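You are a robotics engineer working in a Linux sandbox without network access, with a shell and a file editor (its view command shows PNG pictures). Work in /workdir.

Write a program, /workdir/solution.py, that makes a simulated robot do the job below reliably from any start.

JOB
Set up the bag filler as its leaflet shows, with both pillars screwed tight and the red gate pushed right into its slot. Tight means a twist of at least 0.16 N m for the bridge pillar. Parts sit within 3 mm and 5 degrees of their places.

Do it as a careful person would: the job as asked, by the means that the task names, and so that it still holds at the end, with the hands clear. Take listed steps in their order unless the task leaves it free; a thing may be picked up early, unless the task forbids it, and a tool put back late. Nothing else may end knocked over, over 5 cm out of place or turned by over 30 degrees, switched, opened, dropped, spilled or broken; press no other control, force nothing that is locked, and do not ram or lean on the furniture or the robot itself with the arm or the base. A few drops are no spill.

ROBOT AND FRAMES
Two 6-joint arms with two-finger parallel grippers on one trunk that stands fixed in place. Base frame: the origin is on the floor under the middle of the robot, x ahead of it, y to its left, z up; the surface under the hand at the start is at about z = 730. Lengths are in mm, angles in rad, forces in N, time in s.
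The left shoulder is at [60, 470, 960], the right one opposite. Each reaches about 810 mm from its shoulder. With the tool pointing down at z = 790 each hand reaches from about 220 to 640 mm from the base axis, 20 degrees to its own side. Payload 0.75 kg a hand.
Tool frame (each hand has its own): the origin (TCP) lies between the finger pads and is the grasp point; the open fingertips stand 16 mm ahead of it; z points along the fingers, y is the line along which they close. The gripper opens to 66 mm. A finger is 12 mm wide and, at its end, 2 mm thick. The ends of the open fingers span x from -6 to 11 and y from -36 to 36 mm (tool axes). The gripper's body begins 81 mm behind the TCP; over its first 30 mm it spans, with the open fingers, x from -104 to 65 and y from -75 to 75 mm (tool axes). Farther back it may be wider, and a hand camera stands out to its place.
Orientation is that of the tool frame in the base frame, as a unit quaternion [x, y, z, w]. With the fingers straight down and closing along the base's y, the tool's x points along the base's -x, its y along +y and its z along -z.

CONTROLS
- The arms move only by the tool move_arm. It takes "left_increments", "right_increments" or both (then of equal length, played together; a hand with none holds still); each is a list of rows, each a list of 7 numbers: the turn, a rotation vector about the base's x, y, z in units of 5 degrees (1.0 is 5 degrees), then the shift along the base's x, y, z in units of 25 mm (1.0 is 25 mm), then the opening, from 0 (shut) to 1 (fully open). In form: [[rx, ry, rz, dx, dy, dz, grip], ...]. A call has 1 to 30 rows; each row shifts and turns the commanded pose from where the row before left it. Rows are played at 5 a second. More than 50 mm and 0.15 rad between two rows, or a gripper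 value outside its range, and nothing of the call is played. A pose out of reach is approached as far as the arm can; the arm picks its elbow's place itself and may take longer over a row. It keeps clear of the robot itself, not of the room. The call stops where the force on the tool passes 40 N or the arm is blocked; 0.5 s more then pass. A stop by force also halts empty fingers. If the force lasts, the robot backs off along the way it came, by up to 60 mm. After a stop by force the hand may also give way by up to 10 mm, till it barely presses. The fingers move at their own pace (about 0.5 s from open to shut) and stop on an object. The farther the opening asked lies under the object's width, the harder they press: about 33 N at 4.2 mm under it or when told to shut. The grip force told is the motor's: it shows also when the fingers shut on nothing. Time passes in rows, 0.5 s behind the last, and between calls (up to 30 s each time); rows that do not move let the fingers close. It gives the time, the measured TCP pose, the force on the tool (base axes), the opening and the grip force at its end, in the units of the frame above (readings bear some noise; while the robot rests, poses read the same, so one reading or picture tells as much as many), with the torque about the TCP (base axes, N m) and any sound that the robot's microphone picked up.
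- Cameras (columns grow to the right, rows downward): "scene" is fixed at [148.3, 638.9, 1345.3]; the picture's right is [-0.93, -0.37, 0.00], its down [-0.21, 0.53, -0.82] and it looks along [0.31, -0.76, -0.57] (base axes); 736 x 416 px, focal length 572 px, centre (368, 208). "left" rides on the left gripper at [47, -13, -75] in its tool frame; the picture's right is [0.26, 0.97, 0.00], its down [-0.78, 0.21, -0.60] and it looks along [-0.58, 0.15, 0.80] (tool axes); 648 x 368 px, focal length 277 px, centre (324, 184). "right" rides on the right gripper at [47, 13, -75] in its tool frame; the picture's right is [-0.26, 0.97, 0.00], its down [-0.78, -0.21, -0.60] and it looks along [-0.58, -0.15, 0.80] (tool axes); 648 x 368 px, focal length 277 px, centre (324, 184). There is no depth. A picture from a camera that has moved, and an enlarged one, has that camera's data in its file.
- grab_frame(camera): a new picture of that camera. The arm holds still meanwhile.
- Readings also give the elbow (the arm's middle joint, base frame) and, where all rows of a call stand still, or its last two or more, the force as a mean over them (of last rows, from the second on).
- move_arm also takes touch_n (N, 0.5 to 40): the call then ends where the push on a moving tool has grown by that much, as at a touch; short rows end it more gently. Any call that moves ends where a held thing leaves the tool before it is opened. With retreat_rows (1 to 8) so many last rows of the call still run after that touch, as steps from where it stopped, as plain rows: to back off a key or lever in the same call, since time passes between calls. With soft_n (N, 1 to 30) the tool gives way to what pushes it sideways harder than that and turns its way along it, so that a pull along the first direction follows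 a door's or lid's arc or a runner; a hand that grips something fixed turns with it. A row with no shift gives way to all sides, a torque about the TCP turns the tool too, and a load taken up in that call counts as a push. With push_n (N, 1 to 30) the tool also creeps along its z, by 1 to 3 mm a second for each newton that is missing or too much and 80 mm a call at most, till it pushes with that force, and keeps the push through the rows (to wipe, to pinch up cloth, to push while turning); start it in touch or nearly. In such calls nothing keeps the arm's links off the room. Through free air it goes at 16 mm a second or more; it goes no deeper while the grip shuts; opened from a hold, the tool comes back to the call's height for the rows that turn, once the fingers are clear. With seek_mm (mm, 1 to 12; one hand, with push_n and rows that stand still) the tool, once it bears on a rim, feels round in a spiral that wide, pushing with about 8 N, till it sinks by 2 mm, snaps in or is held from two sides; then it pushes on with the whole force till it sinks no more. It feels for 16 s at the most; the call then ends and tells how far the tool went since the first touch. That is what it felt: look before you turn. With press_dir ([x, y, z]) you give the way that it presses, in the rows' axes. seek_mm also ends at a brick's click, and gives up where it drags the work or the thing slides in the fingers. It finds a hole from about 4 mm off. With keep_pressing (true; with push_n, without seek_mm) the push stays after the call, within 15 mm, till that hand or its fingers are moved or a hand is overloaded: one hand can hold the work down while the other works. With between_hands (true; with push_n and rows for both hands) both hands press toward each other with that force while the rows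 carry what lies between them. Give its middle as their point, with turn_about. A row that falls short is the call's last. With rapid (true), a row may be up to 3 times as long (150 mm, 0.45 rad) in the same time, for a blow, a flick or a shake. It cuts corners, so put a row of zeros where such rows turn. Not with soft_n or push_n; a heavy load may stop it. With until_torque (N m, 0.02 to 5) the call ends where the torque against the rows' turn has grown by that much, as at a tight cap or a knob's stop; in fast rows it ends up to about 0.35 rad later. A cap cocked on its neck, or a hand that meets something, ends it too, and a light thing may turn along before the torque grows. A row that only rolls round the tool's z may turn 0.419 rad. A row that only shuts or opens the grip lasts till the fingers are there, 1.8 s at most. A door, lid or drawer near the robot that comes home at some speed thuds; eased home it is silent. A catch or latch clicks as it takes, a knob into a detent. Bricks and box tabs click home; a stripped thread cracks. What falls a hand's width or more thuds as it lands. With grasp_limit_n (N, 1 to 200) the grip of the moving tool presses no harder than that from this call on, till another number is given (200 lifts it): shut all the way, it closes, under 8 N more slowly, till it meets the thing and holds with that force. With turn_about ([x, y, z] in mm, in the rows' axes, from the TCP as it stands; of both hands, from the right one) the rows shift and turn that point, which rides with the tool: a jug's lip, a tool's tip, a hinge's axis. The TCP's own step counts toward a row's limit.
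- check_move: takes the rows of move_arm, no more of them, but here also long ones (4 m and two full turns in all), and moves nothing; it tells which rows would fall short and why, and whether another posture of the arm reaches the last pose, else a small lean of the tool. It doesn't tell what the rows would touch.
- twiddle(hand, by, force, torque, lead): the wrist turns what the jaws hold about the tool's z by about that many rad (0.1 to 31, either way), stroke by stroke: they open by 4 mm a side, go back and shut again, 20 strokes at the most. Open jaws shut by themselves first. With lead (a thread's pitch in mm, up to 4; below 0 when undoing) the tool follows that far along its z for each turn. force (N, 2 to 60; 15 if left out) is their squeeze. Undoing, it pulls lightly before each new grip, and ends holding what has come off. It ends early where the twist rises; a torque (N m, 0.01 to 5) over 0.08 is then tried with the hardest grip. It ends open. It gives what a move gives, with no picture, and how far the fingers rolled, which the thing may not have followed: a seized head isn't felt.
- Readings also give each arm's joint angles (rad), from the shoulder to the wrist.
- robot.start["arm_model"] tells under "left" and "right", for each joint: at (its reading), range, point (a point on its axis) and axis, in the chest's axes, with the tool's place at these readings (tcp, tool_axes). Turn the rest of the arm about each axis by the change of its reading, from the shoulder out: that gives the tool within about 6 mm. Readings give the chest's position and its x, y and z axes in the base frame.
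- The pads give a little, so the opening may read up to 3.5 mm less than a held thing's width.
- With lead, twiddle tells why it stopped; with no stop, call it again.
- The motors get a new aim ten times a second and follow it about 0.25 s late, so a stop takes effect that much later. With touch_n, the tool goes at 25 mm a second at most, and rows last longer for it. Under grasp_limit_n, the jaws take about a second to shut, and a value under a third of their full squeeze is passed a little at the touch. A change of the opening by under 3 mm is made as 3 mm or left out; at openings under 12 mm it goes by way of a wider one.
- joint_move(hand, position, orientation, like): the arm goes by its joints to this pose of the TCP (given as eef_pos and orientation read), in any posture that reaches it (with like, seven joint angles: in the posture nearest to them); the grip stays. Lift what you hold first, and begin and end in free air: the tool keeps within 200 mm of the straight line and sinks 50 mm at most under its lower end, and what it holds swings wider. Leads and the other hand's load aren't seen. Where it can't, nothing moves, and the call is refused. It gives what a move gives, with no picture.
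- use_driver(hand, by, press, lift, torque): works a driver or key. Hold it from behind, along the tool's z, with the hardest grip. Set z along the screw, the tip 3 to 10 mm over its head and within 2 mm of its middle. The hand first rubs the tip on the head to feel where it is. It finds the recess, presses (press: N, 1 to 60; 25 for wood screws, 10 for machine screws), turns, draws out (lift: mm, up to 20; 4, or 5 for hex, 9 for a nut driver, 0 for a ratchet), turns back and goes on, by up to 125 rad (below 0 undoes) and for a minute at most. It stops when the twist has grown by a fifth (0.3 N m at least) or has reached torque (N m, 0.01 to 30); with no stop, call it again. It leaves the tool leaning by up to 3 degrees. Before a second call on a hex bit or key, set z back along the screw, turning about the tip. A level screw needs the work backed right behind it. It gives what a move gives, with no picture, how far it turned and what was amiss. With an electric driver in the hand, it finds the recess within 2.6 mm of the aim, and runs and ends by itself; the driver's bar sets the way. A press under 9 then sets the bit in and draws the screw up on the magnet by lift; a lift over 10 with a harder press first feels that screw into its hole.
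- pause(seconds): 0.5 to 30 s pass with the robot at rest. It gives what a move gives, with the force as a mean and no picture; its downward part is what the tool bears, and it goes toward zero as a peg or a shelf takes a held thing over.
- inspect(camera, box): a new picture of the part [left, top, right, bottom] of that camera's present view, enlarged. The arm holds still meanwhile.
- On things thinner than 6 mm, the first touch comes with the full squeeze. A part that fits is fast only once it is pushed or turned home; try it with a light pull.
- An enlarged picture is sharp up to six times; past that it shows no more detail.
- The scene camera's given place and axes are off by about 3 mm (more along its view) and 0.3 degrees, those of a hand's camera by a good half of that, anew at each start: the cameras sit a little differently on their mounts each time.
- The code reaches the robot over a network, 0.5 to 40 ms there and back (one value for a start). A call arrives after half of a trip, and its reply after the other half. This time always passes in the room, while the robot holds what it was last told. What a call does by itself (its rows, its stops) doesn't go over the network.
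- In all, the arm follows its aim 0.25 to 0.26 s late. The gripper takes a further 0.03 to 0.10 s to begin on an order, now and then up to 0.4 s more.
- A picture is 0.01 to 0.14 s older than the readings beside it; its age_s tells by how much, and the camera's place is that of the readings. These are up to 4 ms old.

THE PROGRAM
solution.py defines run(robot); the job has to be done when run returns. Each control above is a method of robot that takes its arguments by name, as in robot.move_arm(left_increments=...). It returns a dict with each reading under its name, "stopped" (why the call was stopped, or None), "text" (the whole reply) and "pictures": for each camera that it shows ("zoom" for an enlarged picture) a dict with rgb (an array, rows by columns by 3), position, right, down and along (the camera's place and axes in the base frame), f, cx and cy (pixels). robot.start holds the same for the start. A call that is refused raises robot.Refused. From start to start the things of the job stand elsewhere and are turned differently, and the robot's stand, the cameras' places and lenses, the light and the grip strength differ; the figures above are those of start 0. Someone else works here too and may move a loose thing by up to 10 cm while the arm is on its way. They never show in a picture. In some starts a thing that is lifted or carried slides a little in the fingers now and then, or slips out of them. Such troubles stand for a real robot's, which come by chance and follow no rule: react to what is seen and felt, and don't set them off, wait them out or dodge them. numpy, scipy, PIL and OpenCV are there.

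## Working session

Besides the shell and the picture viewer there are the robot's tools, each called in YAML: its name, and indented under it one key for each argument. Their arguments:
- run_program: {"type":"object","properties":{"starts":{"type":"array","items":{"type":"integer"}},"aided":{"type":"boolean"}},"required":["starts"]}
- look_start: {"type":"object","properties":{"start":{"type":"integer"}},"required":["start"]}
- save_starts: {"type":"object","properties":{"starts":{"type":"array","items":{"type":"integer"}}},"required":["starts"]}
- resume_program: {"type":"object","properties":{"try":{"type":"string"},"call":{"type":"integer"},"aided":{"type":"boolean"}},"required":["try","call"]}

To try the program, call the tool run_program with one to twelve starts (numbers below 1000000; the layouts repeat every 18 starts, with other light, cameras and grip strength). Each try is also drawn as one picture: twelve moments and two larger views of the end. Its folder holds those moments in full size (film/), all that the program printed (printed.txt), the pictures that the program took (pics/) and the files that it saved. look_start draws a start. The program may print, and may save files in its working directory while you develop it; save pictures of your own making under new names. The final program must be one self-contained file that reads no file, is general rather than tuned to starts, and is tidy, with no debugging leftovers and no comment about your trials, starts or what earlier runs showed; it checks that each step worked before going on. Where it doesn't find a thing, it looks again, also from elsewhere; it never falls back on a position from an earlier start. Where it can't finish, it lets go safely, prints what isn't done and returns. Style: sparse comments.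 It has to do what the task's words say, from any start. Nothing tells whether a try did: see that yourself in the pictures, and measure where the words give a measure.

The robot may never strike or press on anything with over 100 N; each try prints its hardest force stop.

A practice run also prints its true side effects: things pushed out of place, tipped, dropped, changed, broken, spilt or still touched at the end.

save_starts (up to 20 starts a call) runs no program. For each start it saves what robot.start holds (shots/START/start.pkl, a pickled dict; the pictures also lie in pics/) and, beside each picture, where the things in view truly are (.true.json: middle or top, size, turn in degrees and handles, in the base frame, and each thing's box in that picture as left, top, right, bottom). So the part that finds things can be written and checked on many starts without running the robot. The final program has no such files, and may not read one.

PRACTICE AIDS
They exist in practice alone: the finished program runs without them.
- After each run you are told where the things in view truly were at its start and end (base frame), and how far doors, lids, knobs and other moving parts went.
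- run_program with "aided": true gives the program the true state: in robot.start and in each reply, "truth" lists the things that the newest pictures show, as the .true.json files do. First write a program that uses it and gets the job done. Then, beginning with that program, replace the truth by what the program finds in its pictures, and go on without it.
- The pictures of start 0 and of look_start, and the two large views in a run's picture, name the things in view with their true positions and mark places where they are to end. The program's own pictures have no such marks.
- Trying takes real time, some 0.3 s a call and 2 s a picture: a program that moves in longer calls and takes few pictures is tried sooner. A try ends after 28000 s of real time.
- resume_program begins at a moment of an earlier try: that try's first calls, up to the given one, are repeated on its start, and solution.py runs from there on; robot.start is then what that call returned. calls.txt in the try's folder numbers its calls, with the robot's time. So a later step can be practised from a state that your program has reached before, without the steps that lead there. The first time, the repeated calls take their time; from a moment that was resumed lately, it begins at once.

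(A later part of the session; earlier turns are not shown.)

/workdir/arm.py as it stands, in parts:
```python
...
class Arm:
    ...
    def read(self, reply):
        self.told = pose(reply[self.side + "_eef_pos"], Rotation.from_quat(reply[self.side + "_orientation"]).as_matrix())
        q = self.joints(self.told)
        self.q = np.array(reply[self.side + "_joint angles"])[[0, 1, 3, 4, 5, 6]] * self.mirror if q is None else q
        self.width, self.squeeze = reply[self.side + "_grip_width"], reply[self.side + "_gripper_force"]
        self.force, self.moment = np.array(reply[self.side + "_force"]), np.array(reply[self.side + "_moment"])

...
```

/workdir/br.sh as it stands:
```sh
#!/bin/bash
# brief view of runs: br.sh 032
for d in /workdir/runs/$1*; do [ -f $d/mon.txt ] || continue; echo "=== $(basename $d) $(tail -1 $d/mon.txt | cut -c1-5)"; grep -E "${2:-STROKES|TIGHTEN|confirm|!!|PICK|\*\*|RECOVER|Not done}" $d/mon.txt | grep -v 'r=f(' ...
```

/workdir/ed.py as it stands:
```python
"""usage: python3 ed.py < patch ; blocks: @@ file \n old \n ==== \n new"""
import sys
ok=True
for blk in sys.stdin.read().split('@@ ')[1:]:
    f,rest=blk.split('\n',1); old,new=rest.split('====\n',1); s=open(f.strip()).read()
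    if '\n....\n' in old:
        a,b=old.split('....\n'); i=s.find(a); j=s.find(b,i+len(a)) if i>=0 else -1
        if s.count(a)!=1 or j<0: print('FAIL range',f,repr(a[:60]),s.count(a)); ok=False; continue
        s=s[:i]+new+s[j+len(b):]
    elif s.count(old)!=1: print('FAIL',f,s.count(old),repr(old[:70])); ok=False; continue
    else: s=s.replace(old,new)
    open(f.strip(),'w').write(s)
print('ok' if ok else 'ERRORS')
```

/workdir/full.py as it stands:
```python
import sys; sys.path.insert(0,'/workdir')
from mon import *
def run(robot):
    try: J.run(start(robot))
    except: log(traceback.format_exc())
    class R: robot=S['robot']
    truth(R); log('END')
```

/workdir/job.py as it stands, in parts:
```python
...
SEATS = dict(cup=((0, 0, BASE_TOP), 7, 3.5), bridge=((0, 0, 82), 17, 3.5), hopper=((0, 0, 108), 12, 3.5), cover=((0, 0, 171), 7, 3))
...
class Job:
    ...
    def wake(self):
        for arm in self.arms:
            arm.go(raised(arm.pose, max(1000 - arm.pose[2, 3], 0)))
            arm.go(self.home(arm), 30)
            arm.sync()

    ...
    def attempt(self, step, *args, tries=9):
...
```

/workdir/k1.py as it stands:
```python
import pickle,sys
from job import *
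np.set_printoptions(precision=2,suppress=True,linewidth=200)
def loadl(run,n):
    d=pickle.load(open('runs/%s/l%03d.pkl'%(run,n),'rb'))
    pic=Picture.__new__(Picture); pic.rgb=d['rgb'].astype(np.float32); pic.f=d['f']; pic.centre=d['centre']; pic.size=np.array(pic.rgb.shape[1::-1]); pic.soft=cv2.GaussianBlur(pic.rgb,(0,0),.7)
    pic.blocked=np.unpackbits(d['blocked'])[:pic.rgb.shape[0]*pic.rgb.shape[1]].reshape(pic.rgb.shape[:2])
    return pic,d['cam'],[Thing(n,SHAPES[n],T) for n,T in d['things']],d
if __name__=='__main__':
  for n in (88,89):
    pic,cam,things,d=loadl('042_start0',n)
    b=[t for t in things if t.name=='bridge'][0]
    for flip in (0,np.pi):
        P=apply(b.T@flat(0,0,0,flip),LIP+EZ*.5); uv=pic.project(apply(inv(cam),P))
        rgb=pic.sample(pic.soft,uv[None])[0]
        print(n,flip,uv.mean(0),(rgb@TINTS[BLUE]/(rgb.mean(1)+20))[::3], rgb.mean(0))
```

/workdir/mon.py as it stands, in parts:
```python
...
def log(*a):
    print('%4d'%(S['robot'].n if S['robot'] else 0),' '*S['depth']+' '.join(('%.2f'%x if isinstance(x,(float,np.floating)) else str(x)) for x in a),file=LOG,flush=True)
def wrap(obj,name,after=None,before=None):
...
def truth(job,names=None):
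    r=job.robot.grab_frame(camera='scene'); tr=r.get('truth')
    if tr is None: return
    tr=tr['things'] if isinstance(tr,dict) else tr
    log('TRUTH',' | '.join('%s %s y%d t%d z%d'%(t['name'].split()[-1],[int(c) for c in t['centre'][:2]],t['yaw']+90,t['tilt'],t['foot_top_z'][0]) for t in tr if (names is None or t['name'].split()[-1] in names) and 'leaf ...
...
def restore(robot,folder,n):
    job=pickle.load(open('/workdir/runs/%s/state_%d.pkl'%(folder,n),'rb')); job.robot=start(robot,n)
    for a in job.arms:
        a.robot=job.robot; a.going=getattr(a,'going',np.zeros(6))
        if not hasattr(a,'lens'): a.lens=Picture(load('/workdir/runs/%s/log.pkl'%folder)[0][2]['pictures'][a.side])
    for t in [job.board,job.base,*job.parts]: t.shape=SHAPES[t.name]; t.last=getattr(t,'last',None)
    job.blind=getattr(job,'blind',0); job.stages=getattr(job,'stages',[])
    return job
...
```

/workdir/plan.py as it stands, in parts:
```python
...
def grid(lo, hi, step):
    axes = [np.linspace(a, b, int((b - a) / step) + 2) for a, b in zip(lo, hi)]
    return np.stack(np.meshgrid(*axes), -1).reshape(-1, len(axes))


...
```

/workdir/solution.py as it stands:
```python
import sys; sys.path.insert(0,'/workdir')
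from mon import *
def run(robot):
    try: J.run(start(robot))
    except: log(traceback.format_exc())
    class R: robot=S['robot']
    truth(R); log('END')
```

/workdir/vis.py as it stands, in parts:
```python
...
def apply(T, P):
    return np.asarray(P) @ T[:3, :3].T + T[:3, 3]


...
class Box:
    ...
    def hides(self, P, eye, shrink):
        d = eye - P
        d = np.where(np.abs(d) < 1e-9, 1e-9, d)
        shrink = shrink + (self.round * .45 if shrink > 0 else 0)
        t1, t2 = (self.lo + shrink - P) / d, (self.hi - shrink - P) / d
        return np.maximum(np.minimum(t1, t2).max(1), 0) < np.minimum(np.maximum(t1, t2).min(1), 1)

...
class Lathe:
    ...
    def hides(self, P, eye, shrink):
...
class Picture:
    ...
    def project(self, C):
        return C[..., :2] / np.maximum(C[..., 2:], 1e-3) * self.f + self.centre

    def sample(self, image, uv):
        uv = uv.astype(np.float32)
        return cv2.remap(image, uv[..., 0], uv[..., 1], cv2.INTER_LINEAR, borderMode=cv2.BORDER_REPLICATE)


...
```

View /workdir/tmp/a.png

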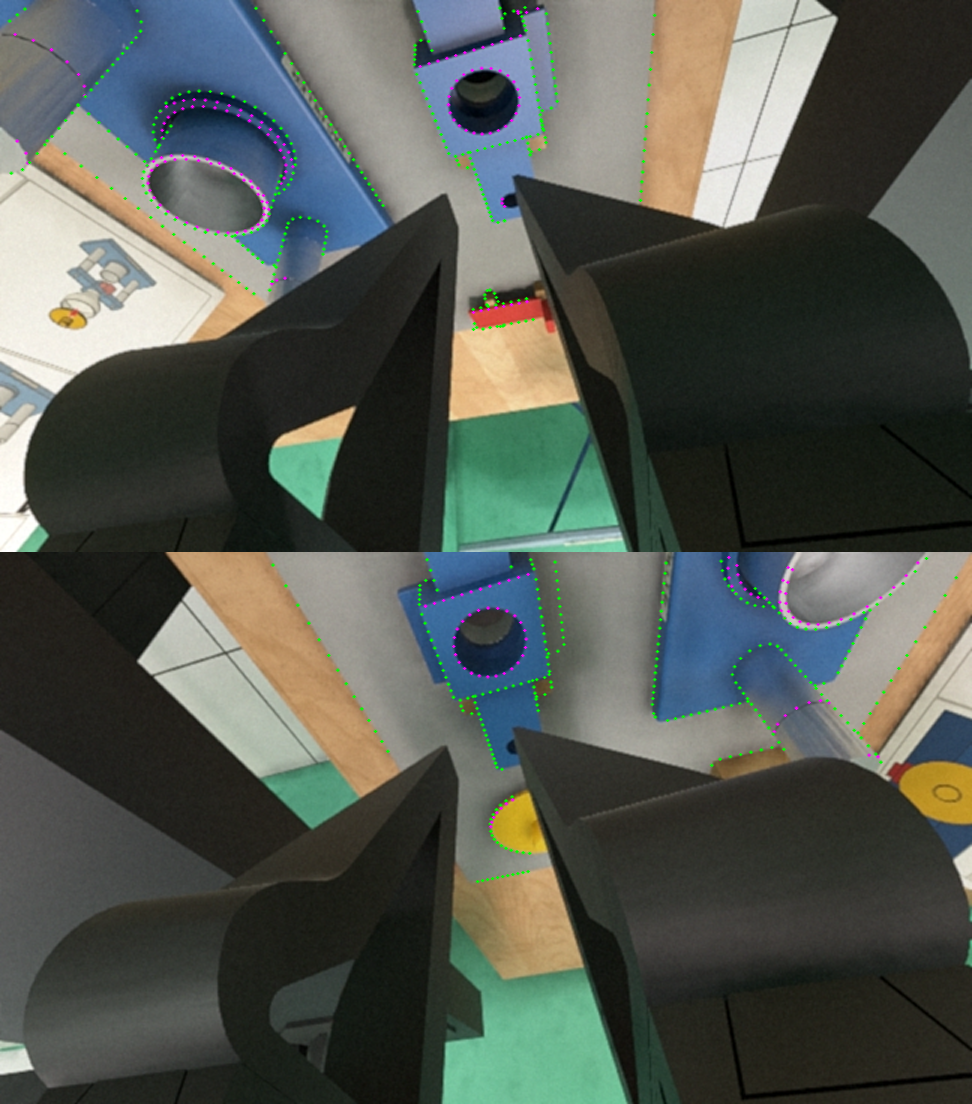

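```bash
cd /workdir; python3 ed.py <<'E'
@@ job.py
    def lip_missing(self, views):
....
        return len(blue) > 15 and np.mean(blue) < .5
====
    def blueness(self, views, P):
        """How blue the pictures are at these points of the bridge, or nan if they don't show them."""
        P, blue = apply(self.bridge.T, P + EZ * .5), []
        for pic, cam in views:
            uv = pic.project(apply(inv(cam), P))
            seen = (uv > 3).all(1) & (uv < pic.size - 4).all(1) & (pic.sample(pic.blocked, uv[None])[0] == 0)
            for thing in self.things():
                for solid in thing.shape:
                    seen &= ~solid.hides(apply(inv(thing.T), P), apply(inv(thing.T), cam[:3, 3]), -.1)
            rgb = pic.sample(pic.soft, uv[None])[0][seen]
            blue += list(rgb @ TINTS[BLUE] / (rgb.mean(1) + 20))
        return np.median(blue) if len(blue) > 12 else np.nan

    def lip_misplaced(self, views):
        """Whether the bridge's lip is on the other side than it was taken to be."""
        sides = np.array([self.blueness(views, LIP * [side, 1, 1]) for side in (1, -1)])
        here, there = np.nan_to_num(np.clip(sides / np.maximum(self.blueness(views, SPAN), .15), 0, 1), nan=.5)
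        return there > here + .25
@@ job.py
self.lip_missing(views):
====
self.lip_misplaced(views):
@@ job.py
LIP = grid((-31, -20, 20.7), (-26, 20, 20.7), 4)
====
LIP, SPAN = grid((-31, -20, 20.7), (-26, 20, 20.7), 4), grid((-11, -56, 31), (11, 56, 31), 5)
@@ job.py
def run(robot):
....
    job.wake()
====
    def steps(self):
        return [("finding the parts", self.prepare),
                ("the right pillar", self.set_pillar, -STUD_Y),
                ("the left pillar", self.set_pillar, STUD_Y),
                ("the cup", self.mount, self.cup, *SEATS["cup"]),
                ("the bridge", self.mount, self.bridge, *SEATS["bridge"]),
                ("the gate", self.slide_gate),
                ("the hopper", self.mount, self.hopper, *SEATS["hopper"]),
                ("the cover", self.mount, self.cover, *SEATS["cover"]),
                ("clearing the hands", self.finish)]


def run(robot):
    job = Job(robot)
    steps = job.steps()
    job.wake()
@@ job.py
                action()


    def steps
====
                action()

    def steps
@@ mon.py
wrap(Job,'lip_missing',lambda st,r,*a: r and log('lip missing'))
====
wrap(Job,'lip_misplaced',lambda st,r,*a: r and log('** lip flipped'))
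def carry_on(robot,folder,n):
    try:
        job=restore(robot,folder,n)
        for step in job.steps()[len(job.mounted)+1:]: job.attempt(*step[1:])
        print('all done')
    except: log(traceback.format_exc())
    class R: robot=S['robot']
    truth(R); log('END')
E
cat > cont.sh <<'E'
#!/bin/bash
# cont.sh 042_start0 548
printf "import sys; sys.path.insert(0,'/workdir')\nfrom mon import *\ndef run(robot): carry_on(robot,'$1',$2)\n" > /workdir/solution.py
E
chmod +x cont.sh
cat > k2.py <<'E'
import glob,os,sys
from k1 import *
job=Job.__new__(Job)
for run in sorted(glob.glob('runs/04*'))+sorted(glob.glob('runs/032*')):
    out=[]
    for f in sorted(glob.glob(run+'/l[0-9]*.pkl')):
        pic,cam,things,d=loadl(os.path.basename(run),int(f[-7:-4]))
        b=[t for t in things if t.name=='bridge']
        if not b or d['held']=='bridge' or b[0].T[2,3]>760: continue
        job.bridge=b[0]; job.things=lambda but=None: things
        v=[(pic,cam)]
        s=[job.blueness(v,P) for P in (LIP,LIP*[-1,1,1],SPAN)]
        if not np.isnan(s[2]) and not (np.isnan(s[0]) and np.isnan(s[1])): out.append('%s:%.2f/%.2f/%.2f%s'%(f[-7:-4],*s,'*'*int(job.lip_misplaced(v))))
    print(run,' '.join(out[:6]+out[-6:]))
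E
python3 k2.py 2>&1 | cut -c1-330; ./br.sh 042_start6 | tail -n +7 | head -8;  ./br.sh 042_start7 | head -12; ls runs/042*/state*
```

```text
FAIL job.py 0 '                action()\n\n\n    def steps\n'
ERRORS
runs/040_start1 
runs/041_start1 
runs/042_start0 059:nan/-0.10/0.68 088:0.22/-0.06/0.42 089:-0.05/0.72/0.77* 090:0.21/-0.06/0.40 091:-0.05/0.72/0.78* 092:0.21/-0.07/0.39 091:-0.05/0.72/0.78* 092:0.21/-0.07/0.39 093:-0.05/0.71/0.78* 094:0.22/-0.06/0.41 095:-0.05/0.73/0.77* 096:0.22/-0.06/0.40
runs/042_start2 018:nan/0.41/0.66 019:nan/0.37/0.66 020:nan/0.35/0.66 021:nan/0.36/0.66 022:nan/0.38/0.66 023:nan/0.39/0.66 069:-0.02/0.27/0.58* 070:0.27/-0.03/0.56 071:-0.01/0.27/0.58* 072:0.26/-0.02/0.55 073:-0.02/0.27/0.58* 074:0.26/-0.02/0.56
runs/042_start6 080:0.22/-0.04/0.36 081:-0.01/0.72/0.77* 082:0.21/-0.05/0.36 083:-0.01/0.72/0.77* 084:0.21/-0.05/0.42 085:-0.01/0.70/0.76* 083:-0.01/0.72/0.77* 084:0.21/-0.05/0.42 085:-0.01/0.70/0.76* 086:0.22/-0.05/0.36 087:-0.01/0.72/0.76* 088:0.21/-0.04/0.40
runs/042_start7 038:nan/-0.08/0.76 039:nan/-0.07/0.77 052:nan/-0.06/0.62 061:0.23/-0.09/0.45 062:-0.09/0.23/0.44* 063:0.23/-0.09/0.43 064:-0.09/0.23/0.43* 065:0.23/-0.09/0.44 066:-0.09/0.23/0.44* 067:0.23/-0.09/0.43 068:-0.08/0.23/0.43* 069:0.22/-0.08/0.43
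runs/032_start0 
runs/032_start1 014:nan/0.10/0.76 015:nan/0.13/0.69 016:nan/0.13/0.71 018:nan/0.12/0.70 047:nan/0.41/0.93 084:0.72/0.11/0.75 016:nan/0.13/0.71 018:nan/0.12/0.70 047:nan/0.41/0.93 084:0.72/0.11/0.75 085:0.71/0.10/0.79 086:0.50/nan/0.83
runs/032_start4 020:nan/0.07/0.58 021:nan/0.07/0.58 022:nan/0.08/0.58 023:nan/0.07/0.58 024:nan/0.08/0.58 025:nan/0.08/0.58 035:nan/0.14/0.59 036:nan/0.16/0.59 037:nan/0.18/0.58 038:nan/0.03/0.56 039:nan/0.04/0.56 048:nan/-0.00/0.68
runs/032_start7 
 207 PICK pillar 1 left t36 w24 az-36>-48 to [497. -29. 760.] cost 2.4
 250 confirm pillar [ 1.61 -1.1 -0.22 -0.78 -1.12 -0.11] pillar 0.85/110 pillar 0.86/111 pillar 0.92/119
 251 STROKES right 24 80.44 70.00
 435 TIGHTEN 0.06 [-0.08 -0.05 0.07 0.05 -0.01 0.05 0.01 0.05 0.06 -0.07 0.06 -0.02 -0.04 -0.04 -0. 0.02 -0.02 0.02]
 455 TIGHTEN 0.29 [0.04 0.1 0.1 0.14 0.13 0.19 0.22 0.33 0.25]
 457 PICK cup 1 right t30 w2 az48>23 to [498. -97. 755.] cost 2.6
 499 confirm cup [ 0.16 0.58 0.28 -0.03 0.06 -0. ] cup 0.97/149 cup 0.97/148 cup 0.97/148
 500 PICK bridge 1 right t18 w46 az89>89 to [500. -98. 821.] cost 1.3
=== 042_start7  383 
 19 PICK pillar 1 right t24 w24 az47>12 to [ 467. -218. 760.] cost 1.5
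 50 confirm pillar [-1.05 -0.63 0.71 -0.09 0.26 -0. ] pillar 0.93/134 pillar 0.92/133 pillar 0.95/138
 51 STROKES right 0 116.46 170.00
 143 TIGHTEN 0.32 [0.12 0.31 0.33]
 145 PICK pillar 1 left t36 w24 az-23>-59 to [466. -82. 760.] cost 3.1
 180 confirm pillar [ 0.39 -0.59 -0.2 -0.37 -0.38 0. ] pillar 0.92/121 pillar 0.95/124 pillar 0.94/123
 181 STROKES right 0 128.34 170.00
 289 TIGHTEN 0.30 [0.07 0.14 0.23 0.23 0.29 0.25 0.24 0.29 0.32]
 291 PICK cup 1 right t6 w2 az84>48 to [ 466. -152. 755.] cost 0.2
 332 confirm cup [ 0.14 0.55 0.76 0.01 -0.09 0. ] cup 0.95/132 cup 0.95/132 cup 0.95/132
 333 PICK bridge 1 right t0 w46 az90>90 to [ 466. -151. 821.] cost 0.2
runs/042_start0/state_19.pkl
runs/042_start0/state_280.pkl
runs/042_start0/state_505.pkl
runs/042_start0/state_549.pkl
runs/042_start2/state_172.pkl
runs/042_start2/state_19.pkl
runs/042_start2/state_399.pkl
runs/042_start2/state_435.pkl
runs/042_start6/state_207.pkl
runs/042_start6/state_21.pkl
runs/042_start6/state_457.pkl
runs/042_start6/state_500.pkl
runs/042_start7/state_145.pkl
runs/042_start7/state_19.pkl
runs/042_start7/state_291.pkl
runs/042_start7/state_333.pkl
```

```bash
cd /workdir; tail -34 job.py | head -16; ./cont.sh 042_start0 549
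```

```text
        if self.busy.held:
            self.set_aside(self.busy)
        self.travel(self.busy, self.home(self.busy))

    def give_up(self):
        for action in (lambda: self.back_off(self.busy), self.finish, self.finish):
            with suppress(Trouble, self.robot.Refused):
                action()


    def steps(self):
        return [("finding the parts", self.prepare),
                ("the right pillar", self.set_pillar, -STUD_Y),
                ("the left pillar", self.set_pillar, STUD_Y),
                ("the cup", self.mount, self.cup, *SEATS["cup"]),
                ("the bridge", self.mount, self.bridge, *SEATS["bridge"]),
```

```bash
cd /workdir; python3 - <<'E'
s=open('job.py').read().replace("                action()\n\n\n    def steps","                action()\n\n    def steps"); open('job.py','w').write(s)
E
```

```text
(no output)
```

resume_program:
  try: "042_start0"
  call: 549
  aided: true

```text
start 0: the program ran to its end; ended at 934 s after 248 calls; force stops 0; side effects: none; picture: runs/043_start0/film.png
truly, at the start (base frame, mm): catch cup middle [342.0, 103.0, 758.0], turned 18.0 degrees; hopper bridge middle [320.0, -50.0, 760.0], turned -90.0 degrees; slide gate middle [356.0, 178.0, 763.0], turned -90.0 degrees; button hopper middle [490.0, -240.0, 782.0], turned -90.0 degrees; hopper cover middle [329.0, -230.0, 754.0], turned -117.0 degrees; bridge pillar middle [500.0, 165.0, 788.0], turned -90.0 degrees; bridge pillar middle [500.0, 105.0, 788.0], turned -90.0 degrees; filler base middle [460.0, -50.0, 753.0], turned -90.0 degrees; filler board middle [400.0, -50.0, 744.0], turned -90.0 degrees; bag filler leaflet middle [686.0, -122.0, 863.0], turned -89.0 degrees
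truly, at the end (base frame, mm): catch cup middle [461.0, -48.0, 774.0], turned -31.0 degrees; hopper bridge middle [456.0, -49.0, 840.0], turned -90.0 degrees; slide gate middle [442.0, -48.0, 854.0], turned -90.0 degrees; button hopper middle [462.0, -49.0, 882.0], turned -43.0 degrees; hopper cover middle [462.0, -49.0, 925.0], turned -68.0 degrees; bridge pillar middle [460.0, -117.0, 805.0], turned -130.0 degrees; bridge pillar middle [460.0, 19.0, 805.0], turned -94.0 degrees
all done
```

```bash
cd /workdir; ./br.sh 043 'PICK|confirm|!!|\*\*|RECOVER|PUSHED|lower' 170; cp full.py solution.py
```

```text
=== 043_start0  797 
 549 PICK bridge 1 right t18 w46 az90>89 to [456. -48. 821.] cost 1.0
 567 lower 3 to 25 reached 21.86 off [-0.25 0.15 -0. 0.12 -0.2 0.24] F [1. 0.1 0. ]
 573 lower 5 to -6 reached 14.37 off [ 0.81 0.59 -0. 0.07 -0.24 0.1 ] F [ 1.3 -1.5 11. ]
 580 lower 4 to 25 reached 26.66 off [ 0.19 0.49 -0. 0.1 -0.53 0. ] F [ 0.6 -0.3 1.3]
 593 lower 12 to -6 reached 1.38 off [-0.02 0.56 -0.01 0.59 -0.45 -0.07] F [ 0.5 -0.2 7.8]
 598 confirm bridge [ 0.15 0.44 0.08 0.25 -0.11 -0.09] bridge 0.83/190 bridge 0.83/190 bridge 0.83/190
 599 PICK gate 2 left t0 w24 az0>0 to [320. 40. 739.] cost 1.0
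 622 lower 2 to 8 reached 7.33 off [0.25 1.47 0.12 0.16 0.23 0.29] F [-1.8 3. 3.6]
 629 lower 5 to -6 reached -0.84 off [ 2.49 -1.97 0.25 -0.78 0.48 0.02] F [ 0.7 1.9 11.7]
 635 PICK gate 1 right t6 w24 az0>0 to [438. -47. 842.] cost 1.4
 673 lower 5 to 1.20 reached 1.15 off [-1.27 -0.58 -0.07 -0.6 0.02 0.23] F [-5.4 -6.6 1.1]
 717 PUSHED 21 depth 40.18
 721 confirm gate [-0.69 0.44 0.85 -0.13 -0.12 -0.17] gate 0.92/70 gate 0.79/60 gate 0.91/69
 722 PICK hopper 1 right t12 w3 az35>84 to [457. -47. 847.] cost 0.6
 742 lower 3 to 20 reached 17.32 off [-1.29 1.17 0.34 -0.23 0.51 0.27] F [-2. -2.4 1.7]
 753 lower 10 to -6 reached 0.27 off [ 0.29 0.36 -0.24 0.02 -0.34 0.01] F [ 3.6 3.8 12.7]
 758 confirm hopper [ 0.39 0.33 0.54 -0.03 -0.04 -0. ] hopper 0.94/166 hopper 0.93/165 hopper 0.93/165
 759 PICK cover 1 right t18 w23 az0>48 to [457. -48. 910.] cost 3.0
 779 lower 3 to 15 reached 14.41 off [ 0.33 -0.29 0. -0.13 0.04 -0.12] F [2.6 2.9 2.9]
 788 lower 8 to -6 reached 0.44 off [ 2.12 1.18 -0. 0.5 -0.38 0.09] F [ 5.8 6.7 10.9]
 793 confirm cover [0.42 0.64 0.5 0.19 0.03 0. ] cover 0.74/105 cover 0.74/105 cover 0.74/105
```

View /workdir/runs/043_start0/film.png

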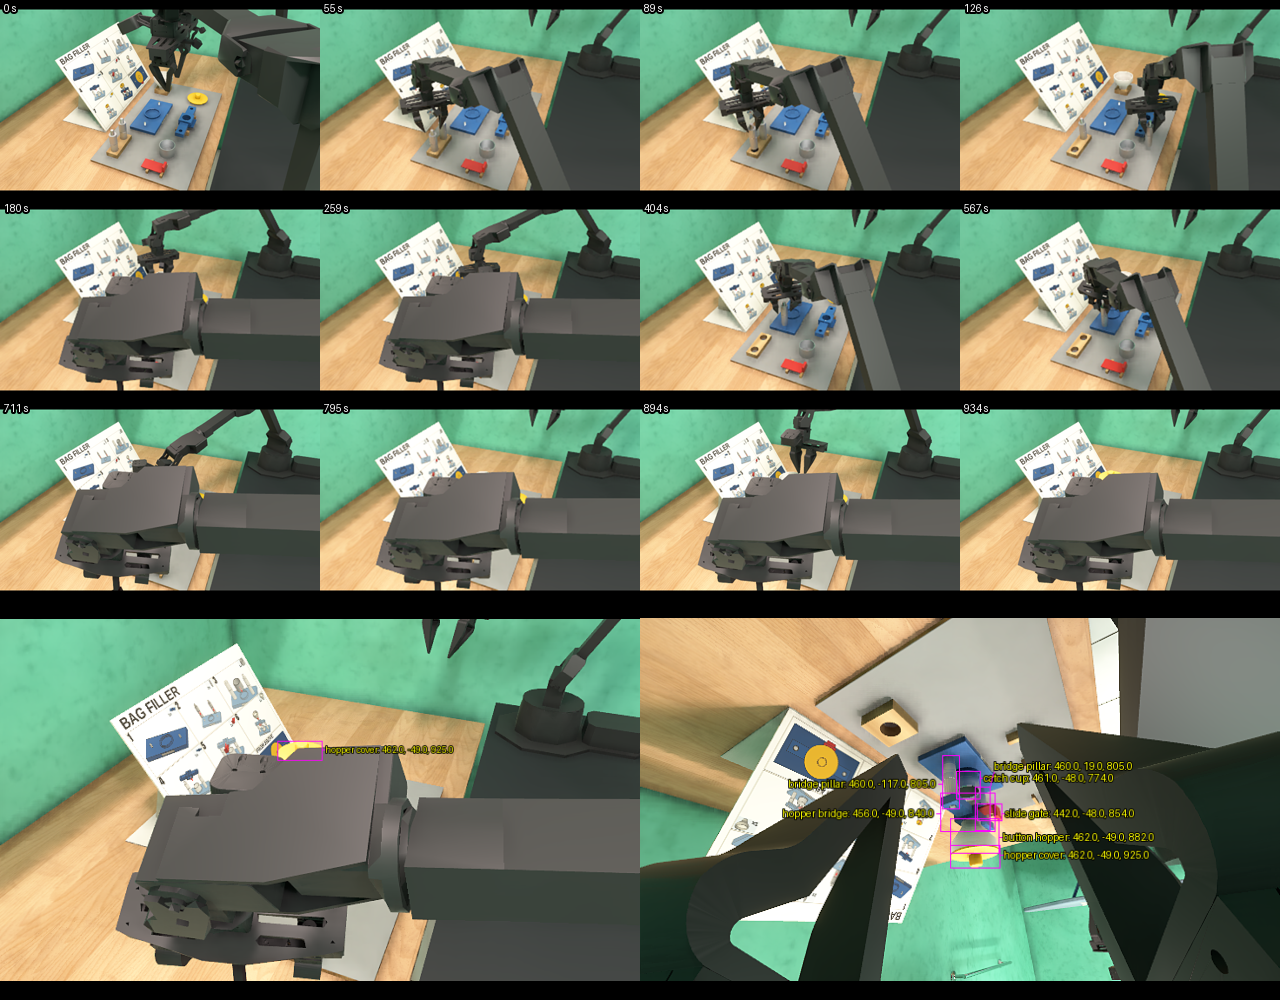

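run_program:
  starts: [1,2,4,5,6,7,8,9]
  aided: true

```text
start 1: the program ran to its end; ended at 1043 s after 936 calls; force stops 0; side effects: none; picture: runs/044_start1/film.png
truly, at the start (base frame, mm): catch cup middle [401.0, 70.0, 758.0], turned -46.0 degrees; hopper bridge middle [362.0, -74.0, 759.0], turned -4.0 degrees; slide gate middle [406.0, 178.0, 763.0], turned -90.0 degrees; button hopper middle [540.0, -240.0, 782.0], turned -90.0 degrees; hopper cover middle [358.0, -227.0, 754.0], turned 60.0 degrees; bridge pillar middle [550.0, 165.0, 788.0], turned -90.0 degrees; bridge pillar middle [550.0, 105.0, 788.0], turned -90.0 degrees; filler board middle [450.0, -50.0, 744.0], turned -90.0 degrees; filler base middle [510.0, -50.0, 753.0], turned -90.0 degrees
truly, at the end (base frame, mm): catch cup middle [511.0, -50.0, 774.0], turned -91.0 degrees; hopper bridge middle [506.0, -51.0, 840.0], turned -91.0 degrees; slide gate middle [492.0, -50.0, 854.0], turned -91.0 degrees; button hopper middle [512.0, -50.0, 882.0], turned -61.0 degrees; hopper cover middle [512.0, -49.0, 925.0], turned 118.0 degrees; bridge pillar middle [510.0, -119.0, 805.0], turned -136.0 degrees; bridge pillar middle [512.0, 17.0, 805.0], turned -117.0 degrees
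The bag filler is set up.

start 2: the program ran to its end; ended at 847 s after 681 calls; force stops 0; side effects: none; picture: runs/044_start2/film.png
truly, at the start (base frame, mm): catch cup middle [370.0, 53.0, 758.0], turned -90.0 degrees; hopper bridge middle [297.0, 6.0, 758.0], turned -94.0 degrees; slide gate middle [355.0, 128.0, 763.0], turned -90.0 degrees; button hopper middle [490.0, -290.0, 782.0], turned -90.0 degrees; hopper cover middle [283.0, -206.0, 754.0], turned -161.0 degrees; bridge pillar middle [500.0, 115.0, 788.0], turned -90.0 degrees; bridge pillar middle [500.0, 55.0, 788.0], turned -90.0 degrees; filler board middle [400.0, -100.0, 744.0], turned -90.0 degrees; filler base middle [460.0, -100.0, 753.0], turned -90.0 degrees; bag filler leaflet middle [695.0, -14.0, 863.0], turned -93.0 degrees
truly, at the end (base frame, mm): catch cup middle [462.0, -98.0, 774.0], turned -129.0 degrees; hopper bridge middle [457.0, -99.0, 840.0], turned -90.0 degrees; slide gate middle [442.0, -99.0, 854.0], turned -90.0 degrees; button hopper middle [462.0, -98.0, 882.0], turned -100.0 degrees; hopper cover middle [463.0, -98.0, 925.0], turned 151.0 degrees; bridge pillar middle [462.0, -31.0, 805.0], turned -93.0 degrees; bridge pillar middle [461.0, -167.0, 805.0], turned -117.0 degrees; filler board middle [401.0, -99.0, 744.0], turned -90.0 degrees; filler base middle [461.0, -99.0, 753.0], turned -90.0 degrees
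The bag filler is set up.

start 4: the program ran to its end; ended at 974 s after 873 calls; force stops 0; side effects: none; picture: runs/044_start4/film.png
truly, at the start (base frame, mm): catch cup middle [420.0, 153.0, 758.0], turned -90.0 degrees; hopper bridge middle [370.0, 0.0, 760.0], turned -90.0 degrees; slide gate middle [406.0, 228.0, 763.0], turned -90.0 degrees; button hopper middle [540.0, -190.0, 782.0], turned -90.0 degrees; hopper cover middle [379.0, -180.0, 754.0], turned 103.0 degrees; bridge pillar middle [550.0, 215.0, 788.0], turned -90.0 degrees; bridge pillar middle [550.0, 155.0, 788.0], turned -90.0 degrees; filler board middle [450.0, 0.0, 744.0], turned -90.0 degrees; filler base middle [510.0, 0.0, 753.0], turned -90.0 degrees
truly, at the end (base frame, mm): catch cup middle [512.0, 0.0, 774.0], turned -120.0 degrees; hopper bridge middle [507.0, 1.0, 840.0], turned -90.0 degrees; slide gate middle [492.0, 1.0, 854.0], turned -90.0 degrees; button hopper middle [512.0, 0.0, 882.0], turned -58.0 degrees; hopper cover middle [512.0, -1.0, 925.0], turned 122.0 degrees; bridge pillar middle [511.0, 68.0, 805.0], turned -114.0 degrees; bridge pillar middle [512.0, -68.0, 805.0], turned -158.0 degrees
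The bag filler is set up.

start 5: the program ran to its end; ended at 907 s after 756 calls; force stops 0; side effects: none; picture: runs/044_start5/film.png
truly, at the start (base frame, mm): catch cup middle [420.0, 103.0, 758.0], turned -90.0 degrees; hopper bridge middle [370.0, -50.0, 760.0], turned -90.0 degrees; slide gate middle [406.0, 178.0, 763.0], turned -90.0 degrees; button hopper middle [540.0, -240.0, 782.0], turned -90.0 degrees; hopper cover middle [330.0, -206.0, 754.0], turned -163.0 degrees; bridge pillar middle [550.0, 165.0, 788.0], turned -90.0 degrees; bridge pillar middle [550.0, 105.0, 788.0], turned -90.0 degrees; filler board middle [450.0, -50.0, 744.0], turned -90.0 degrees; filler base middle [510.0, -50.0, 753.0], turned -90.0 degrees; bag filler leaflet middle [736.0, -89.0, 863.0], turned -86.0 degrees
truly, at the end (base frame, mm): catch cup middle [509.0, -49.0, 774.0], turned -144.0 degrees; hopper bridge middle [505.0, -49.0, 840.0], turned -89.0 degrees; slide gate middle [490.0, -49.0, 854.0], turned -90.0 degrees; button hopper middle [510.0, -49.0, 882.0], turned -57.0 degrees; hopper cover middle [510.0, -49.0, 925.0], turned -90.0 degrees; bridge pillar middle [510.0, -117.0, 805.0], turned -129.0 degrees; bridge pillar middle [508.0, 19.0, 805.0], turned -97.0 degrees
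The bag filler is set up.

start 6: the program ran to its end; ended at 931 s after 781 calls; force stops 0; side effects: none; picture: runs/044_start6/film.png
truly, at the start (base frame, mm): catch cup middle [478.0, 44.0, 758.0], turned -121.0 degrees; hopper bridge middle [370.0, -100.0, 760.0], turned -90.0 degrees; slide gate middle [406.0, 128.0, 763.0], turned -90.0 degrees; button hopper middle [540.0, -290.0, 782.0], turned -90.0 degrees; hopper cover middle [400.0, -273.0, 754.0], turned 113.0 degrees; bridge pillar middle [550.0, 115.0, 788.0], turned -90.0 degrees; bridge pillar middle [550.0, 55.0, 788.0], turned -90.0 degrees; filler board middle [450.0, -100.0, 744.0], turned -90.0 degrees; filler base middle [510.0, -100.0, 753.0], turned -90.0 degrees
truly, at the end (base frame, mm): catch cup middle [512.0, -98.0, 774.0], turned -147.0 degrees; hopper bridge middle [506.0, -98.0, 840.0], turned -90.0 degrees; slide gate middle [492.0, -98.0, 854.0], turned -91.0 degrees; button hopper middle [511.0, -99.0, 882.0], turned -57.0 degrees; hopper cover middle [511.0, -98.0, 925.0], turned 68.0 degrees; bridge pillar middle [511.0, -167.0, 805.0], turned -139.0 degrees; bridge pillar middle [511.0, -31.0, 805.0], turned -84.0 degrees; filler board middle [451.0, -99.0, 744.0], turned -90.0 degrees
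The bag filler is set up.

start 7: the program ran to its end; ended at 731 s after 548 calls; force stops 0; side effects: none; picture: runs/044_start7/film.png
truly, at the start (base frame, mm): catch cup middle [422.0, -5.0, 758.0], turned -90.0 degrees; hopper bridge middle [320.0, -150.0, 760.0], turned -90.0 degrees; slide gate middle [356.0, 78.0, 763.0], turned -90.0 degrees; button hopper middle [490.0, -340.0, 782.0], turned -90.0 degrees; hopper cover middle [337.0, -355.0, 754.0], turned -49.0 degrees; bridge pillar middle [500.0, 65.0, 788.0], turned -90.0 degrees; bridge pillar middle [500.0, 5.0, 788.0], turned -90.0 degrees; filler base middle [460.0, -150.0, 753.0], turned -90.0 degrees; filler board middle [400.0, -150.0, 744.0], turned -90.0 degrees; bag filler leaflet middle [700.0, -56.0, 863.0], turned -96.0 degrees
truly, at the end (base frame, mm): catch cup middle [460.0, -149.0, 774.0], turned -128.0 degrees; hopper bridge middle [455.0, -149.0, 840.0], turned -89.0 degrees; slide gate middle [441.0, -149.0, 854.0], turned -89.0 degrees; button hopper middle [461.0, -148.0, 882.0], turned -70.0 degrees; hopper cover middle [461.0, -148.0, 925.0], turned -39.0 degrees; bridge pillar middle [459.0, -81.0, 805.0], turned -141.0 degrees; bridge pillar middle [461.0, -217.0, 805.0], turned -129.0 degrees; filler board middle [401.0, -150.0, 744.0], turned -90.0 degrees; filler base middle [460.0, -149.0, 753.0], turned -89.0 degrees
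The bag filler is set up.

start 8: the program ran to its end; ended at 0 s after 2 calls; force stops 0; side effects: none; picture: runs/044_start8/film.png
truly, at the start (base frame, mm): catch cup middle [420.0, 103.0, 758.0], turned -90.0 degrees; hopper bridge middle [370.0, -50.0, 760.0], turned -90.0 degrees; slide gate middle [406.0, 178.0, 763.0], turned -90.0 degrees; button hopper middle [540.0, -240.0, 782.0], turned -90.0 degrees; hopper cover middle [345.0, -231.0, 754.0], turned -151.0 degrees; bridge pillar middle [550.0, 165.0, 788.0], turned -90.0 degrees; bridge pillar middle [550.0, 105.0, 788.0], turned -90.0 degrees; filler board middle [450.0, -50.0, 744.0], turned -90.0 degrees; filler base middle [510.0, -50.0, 753.0], turned -90.0 degrees
truly, at the end (base frame, mm): catch cup middle [420.0, 103.0, 758.0], turned -90.0 degrees; hopper bridge middle [370.0, -50.0, 760.0], turned -90.0 degrees; slide gate middle [406.0, 178.0, 763.0], turned -90.0 degrees; button hopper middle [540.0, -240.0, 782.0], turned -90.0 degrees; hopper cover middle [345.0, -231.0, 754.0], turned -151.0 degrees; bridge pillar middle [550.0, 165.0, 788.0], turned -90.0 degrees; bridge pillar middle [550.0, 105.0, 788.0], turned -90.0 degrees; filler board middle [450.0, -50.0, 744.0], turned -90.0 degrees; filler base middle [510.0, -50.0, 753.0], turned -90.0 degrees

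start 9: the program ran to its end; ended at 815 s after 663 calls; force stops 0; side effects: none; picture: runs/044_start9/film.png
truly, at the start (base frame, mm): catch cup middle [370.0, 53.0, 758.0], turned -90.0 degrees; hopper bridge middle [320.0, -100.0, 760.0], turned -90.0 degrees; slide gate middle [356.0, 128.0, 763.0], turned -90.0 degrees; button hopper middle [490.0, -290.0, 782.0], turned -90.0 degrees; hopper cover middle [364.0, -270.0, 754.0], turned 94.0 degrees; bridge pillar middle [500.0, 115.0, 788.0], turned -90.0 degrees; bridge pillar middle [500.0, 55.0, 788.0], turned -90.0 degrees; filler board middle [400.0, -100.0, 744.0], turned -90.0 degrees; filler base middle [460.0, -100.0, 753.0], turned -90.0 degrees
truly, at the end (base frame, mm): catch cup middle [461.0, -98.0, 774.0], turned -130.0 degrees; hopper bridge middle [456.0, -98.0, 840.0], turned -90.0 degrees; slide gate middle [442.0, -98.0, 854.0], turned -90.0 degrees; button hopper middle [461.0, -98.0, 882.0], turned -76.0 degrees; hopper cover middle [460.0, -98.0, 925.0], turned 106.0 degrees; bridge pillar middle [460.0, -31.0, 805.0], turned -106.0 degrees; bridge pillar middle [461.0, -167.0, 805.0], turned -164.0 degrees; filler board middle [401.0, -99.0, 744.0], turned -90.0 degrees; filler base middle [460.0, -99.0, 753.0], turned -90.0 degrees
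The bag filler is set up.
```

```bash
cd /workdir; cat runs/044_start8/mon.txt | cut -c1-200; ./br.sh 044 'TIGHTEN|!!|\*\*|RECOVER|PUSHED|Not done' 170
```

```text
   1  !! play Refused 1.0015151515151515 is not a number from 0 to 1
   1 Traceback (most recent call last):
  File "solution.py", line 4, in run
    try: J.run(start(robot))
         ~~~~~^^^^^^^^^^^^^^
  File "/workdir/job.py", line 654, in run
    job.wake()
    ~~~~~~~~^^
  File "/workdir/job.py", line 68, in wake
    arm.go(raised(arm.pose, max(1000 - arm.pose[2, 3], 0)))
    ~~~~~~^^^^^^^^^^^^^^^^^^^^^^^^^^^^^^^^^^^^^^^^^^^^^^^^^
  File "/workdir/arm.py", line 237, in go
    return self.follow(between(self.pose, T, mm, rad))
           ~~~~~~~~~~~^^^^^^^^^^^^^^^^^^^^^^^^^^^^^^^^
  File "/workdir/arm.py", line 174, in follow
    return self.run([self.joints_for(T) for T in path], free, **options)
           ~~~~~~~~^^^^^^^^^^^^^^^^^^^^^^^^^^^^^^^^^^^^^^^^^^^^^^^^^^^^^
  File "/workdir/arm.py", line 178, in run
    reply = self.play(self.trace(qs), **options)
  File "/workdir/mon.py", line 17, in g
    try: r=f(*a,**k)
           ~^^^^^^^^
  File "/workdir/arm.py", line 148, in play
    reply = self.robot.move_arm(**{self.side + "_increments": [[float(v) for v in r[1]] for r in part]}, **options)
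  File "/workdir/dev.py", line 13, in f
    r=getattr(s.r,name)(**k); s.put(name,k,r)
           ~~~~~~~~~~~~^^
Refused: 1.0015151515151515 is not a number from 0 to 1

   2 TRUTH cup [420, 103] y0 t0 z739 | bridge [370, -50] y0 t0 z741 | gate [406, 178] y0 t0 z751 | hopper [540, -240] y0 t0 z747 | cover [345, -231] y-61 t0 z739 | pillar [550, 165] y0 t0 z739 | pilla
   2 END
=== 044_start1  936 
 19 ** lip flipped
 19 ** lip flipped
 188 TIGHTEN 0.09 [ 0.05 0.06 0.09 0.09 0.07 0.02 0.03 0.04 0.02 0.04 0.07 0.02 -0. 0.07 0.06 0.03 0.03 -0. ]
 220 TIGHTEN 0.19 [0.06 0.04 0.05 0.05 0.02 0.02 0.03 0.04 0.03 0.04 0.02 0.03 0.05 0.08 0.14 0.16 0.18 0.2 0.11 0.23]
 236 TIGHTEN 0.26 [0.12 0.24 0.29]
 494 TIGHTEN 0.33 [0.1 0.15 0.16 0.21 0.26 0.22 0.11 0.16 0.14 0.1 0.07 0.14 0.06 0.04 0.16 0.2 0.18 0.15 0.19 0.19 0.17 0.21 0.3 0.2 0.13 0.28 0.19 0.22 0.31 0.35]
 665 !! enter_slot Trouble the gate does not go into its slot
 665 RECOVER False
 711 !! push_gate Trouble a pose is out of the right arm's reach
 711 RECOVER False
 717 !! travel Trouble a pose is out of the right arm's reach
 717 RECOVER True
 789 !! enter_slot Trouble the gate does not go into its slot
 789 RECOVER False
 853 PUSHED 23 depth 40.53
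=== 044_start2  681 
 19 ** lip flipped
 19 ** lip flipped
 19 ** lip flipped
 148 TIGHTEN 0.06 [ 0.05 0.06 0.06 0.05 0.04 0.05 0.07 0.04 0.05 0.05 0.04 -0. 0.03 0.01 0.01 0.04 0.05 0.03]
 177 TIGHTEN 0.28 [0.17 0.17 0.2 0.15 0.16 0.08 0.13 0.2 0.23 0.24 0.26 0.28 0.26 0.25 0.24 0.31 0.25]
 386 TIGHTEN 0.29 [0.03 0.13 0.06 0.08 0.17 0.14 0.13 0.27 0.15 0.2 0.18 0.19 0.17 0.2 0.17 0.25 0.24 0.24 0.26 0.21 0.27 0.31]
 587 PUSHED 21 depth 39.46
=== 044_start4  873 
 19 ** lip flipped
 19 ** lip flipped
 19 ** lip flipped
 206 TIGHTEN 0.31 [0.15 0.15 0.13 0.11 0.02 0.11 0.22 0.18 0.25 0.18 0.25 0.21 0.23 0.27 0.27 0.26 0.26 0.24 0.26 0.25 0.25 0.21 0.28 0.33]
 423 TIGHTEN 0.29 [0.08 0.15 0.19 0.22 0.2 0.18 0.21 0.17 0.12 0.15 0.14 0.12 0.03 0.12 0.23 0.17 0.18 0.23 0.16 0.22 0.26 0.24 0.25 0.3 0.22 0.23 0.24 0.25 0.21 0.23 0.2
 574 !! enter_slot Trouble the gate does not go into its slot
 574 RECOVER False
 580 !! travel Trouble a pose is out of the left arm's reach
 580 RECOVER False
 585 !! travel Trouble a pose is out of the left arm's reach
 585 RECOVER True
 662 !! enter_slot Trouble the gate does not go into its slot
 662 RECOVER False
 668 !! travel Trouble a pose is out of the left arm's reach
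 668 RECOVER False
 673 !! travel Trouble a pose is out of the left arm's reach
 673 RECOVER True
 770 !! push_gate Trouble a pose is out of the left arm's reach
 770 RECOVER False
 822 !! watch Trouble the cover is no longer where it was
 822 RECOVER False
=== 044_start5  756 
 19 ** lip flipped
 19 ** lip flipped
 19 ** lip flipped
 204 TIGHTEN 0.09 [ 0.06 0.05 0.1 0.08 -0.02 0. 0.05 0.01 0.04 0. -0.01 -0.01 0.01 0.06 0.06 0.05 0.06 0.05]
 224 TIGHTEN 0.31 [0.13 0.3 0.31]
 434 TIGHTEN 0.09 [ 0. 0.04 0.03 0.03 -0.03 -0.02 -0.04 -0.01 0.02 0.02 -0.01 -0.01 -0. 0.09 0.08 0.08 -0. 0.06]
 466 TIGHTEN 0.28 [0.05 0.11 0.16 0.21 0.21 0.23 0.19 0.21 0.24 0.17 0.18 0.17 0.23 0.19 0.21 0.27 0.29]
 670 PUSHED 24 depth 40.55
=== 044_start6  781 
 21 ** lip flipped
 21 ** lip flipped
 21 ** lip flipped
 191 TIGHTEN 0.09 [ 0.05 0.02 0.02 0.1 -0.02 0.08 0.1 0.04 0.03 0.04 0.04 0.08 0.06 0.03 -0. -0.02 0.02 -0.01]
 225 TIGHTEN 0.18 [-0.01 0.01 -0.01 0.02 0.02 -0.02 0.02 0.02 -0. -0.01 0.02 0.02 0.06 0.12 0.15 0.12 0.16 0.17 0.17 0.18]
 242 TIGHTEN 0.29 [0.11 0.19 0.23 0.27 0.31]
 466 TIGHTEN 0.01 [-0.01 -0.01 0.01 -0.01 0.01 -0.1 -0. -0.05 -0.06 -0.04 -0.01 0.03 -0.03 -0.05 -0.09 -0.07 -0.04 -0.05]
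 509 TIGHTEN 0.30 [0.11 0.14 0.18 0.1 0.22 0.24 0.2 0.21 0.23 0.17 0.24 0.2 0.21 0.15 0.18 0.25 0.18 0.11 0.1 0.04 0.11 0.13 0.21 0.24 0.28 0.32]
 702 PUSHED 22 depth 40.35
=== 044_start7  548 
 19 ** lip flipped
 19 ** lip flipped
 19 ** lip flipped
 140 TIGHTEN 0.30 [0.17 0.23 0.27 0.25 0.3 0.29]
 159 !! lift Trouble the pillar slid in the fingers
 159 RECOVER False
 303 TIGHTEN 0.28 [0.12 0.28 0.26 0.25 0.17 0.25 0.15 0.25 0.27 0.22 0.1 0.23 0.21 0.24 0.27 0.3 ]
 449 PUSHED 19 depth 40.67
 500 !! watch Trouble the cover is no longer where it was
 500 RECOVER False
=== 044_start8    2 
 1 !! play Refused 1.0015151515151515 is not a number from 0 to 1
 return self.run([self.joints_for(T) for T in path], free, **options)
 reply = self.play(self.trace(qs), **options)
 reply = self.robot.move_arm(**{self.side + "_increments": [[float(v) for v in r[1]] for r in part]}, **options)
 r=getattr(s.r,name)(**k); s.put(name,k,r)
=== 044_start9  663 
 19 ** lip flipped
 19 ** lip flipped
 178 TIGHTEN 0.29 [0.22 0.27 0.25 0.28 0.3 ]
 383 TIGHTEN 0.31 [0.05 0.22 0.22 0.25 0.28 0.26 0.22 0.27 0.29 0.34]
 578 PUSHED 23 depth 40.05
```

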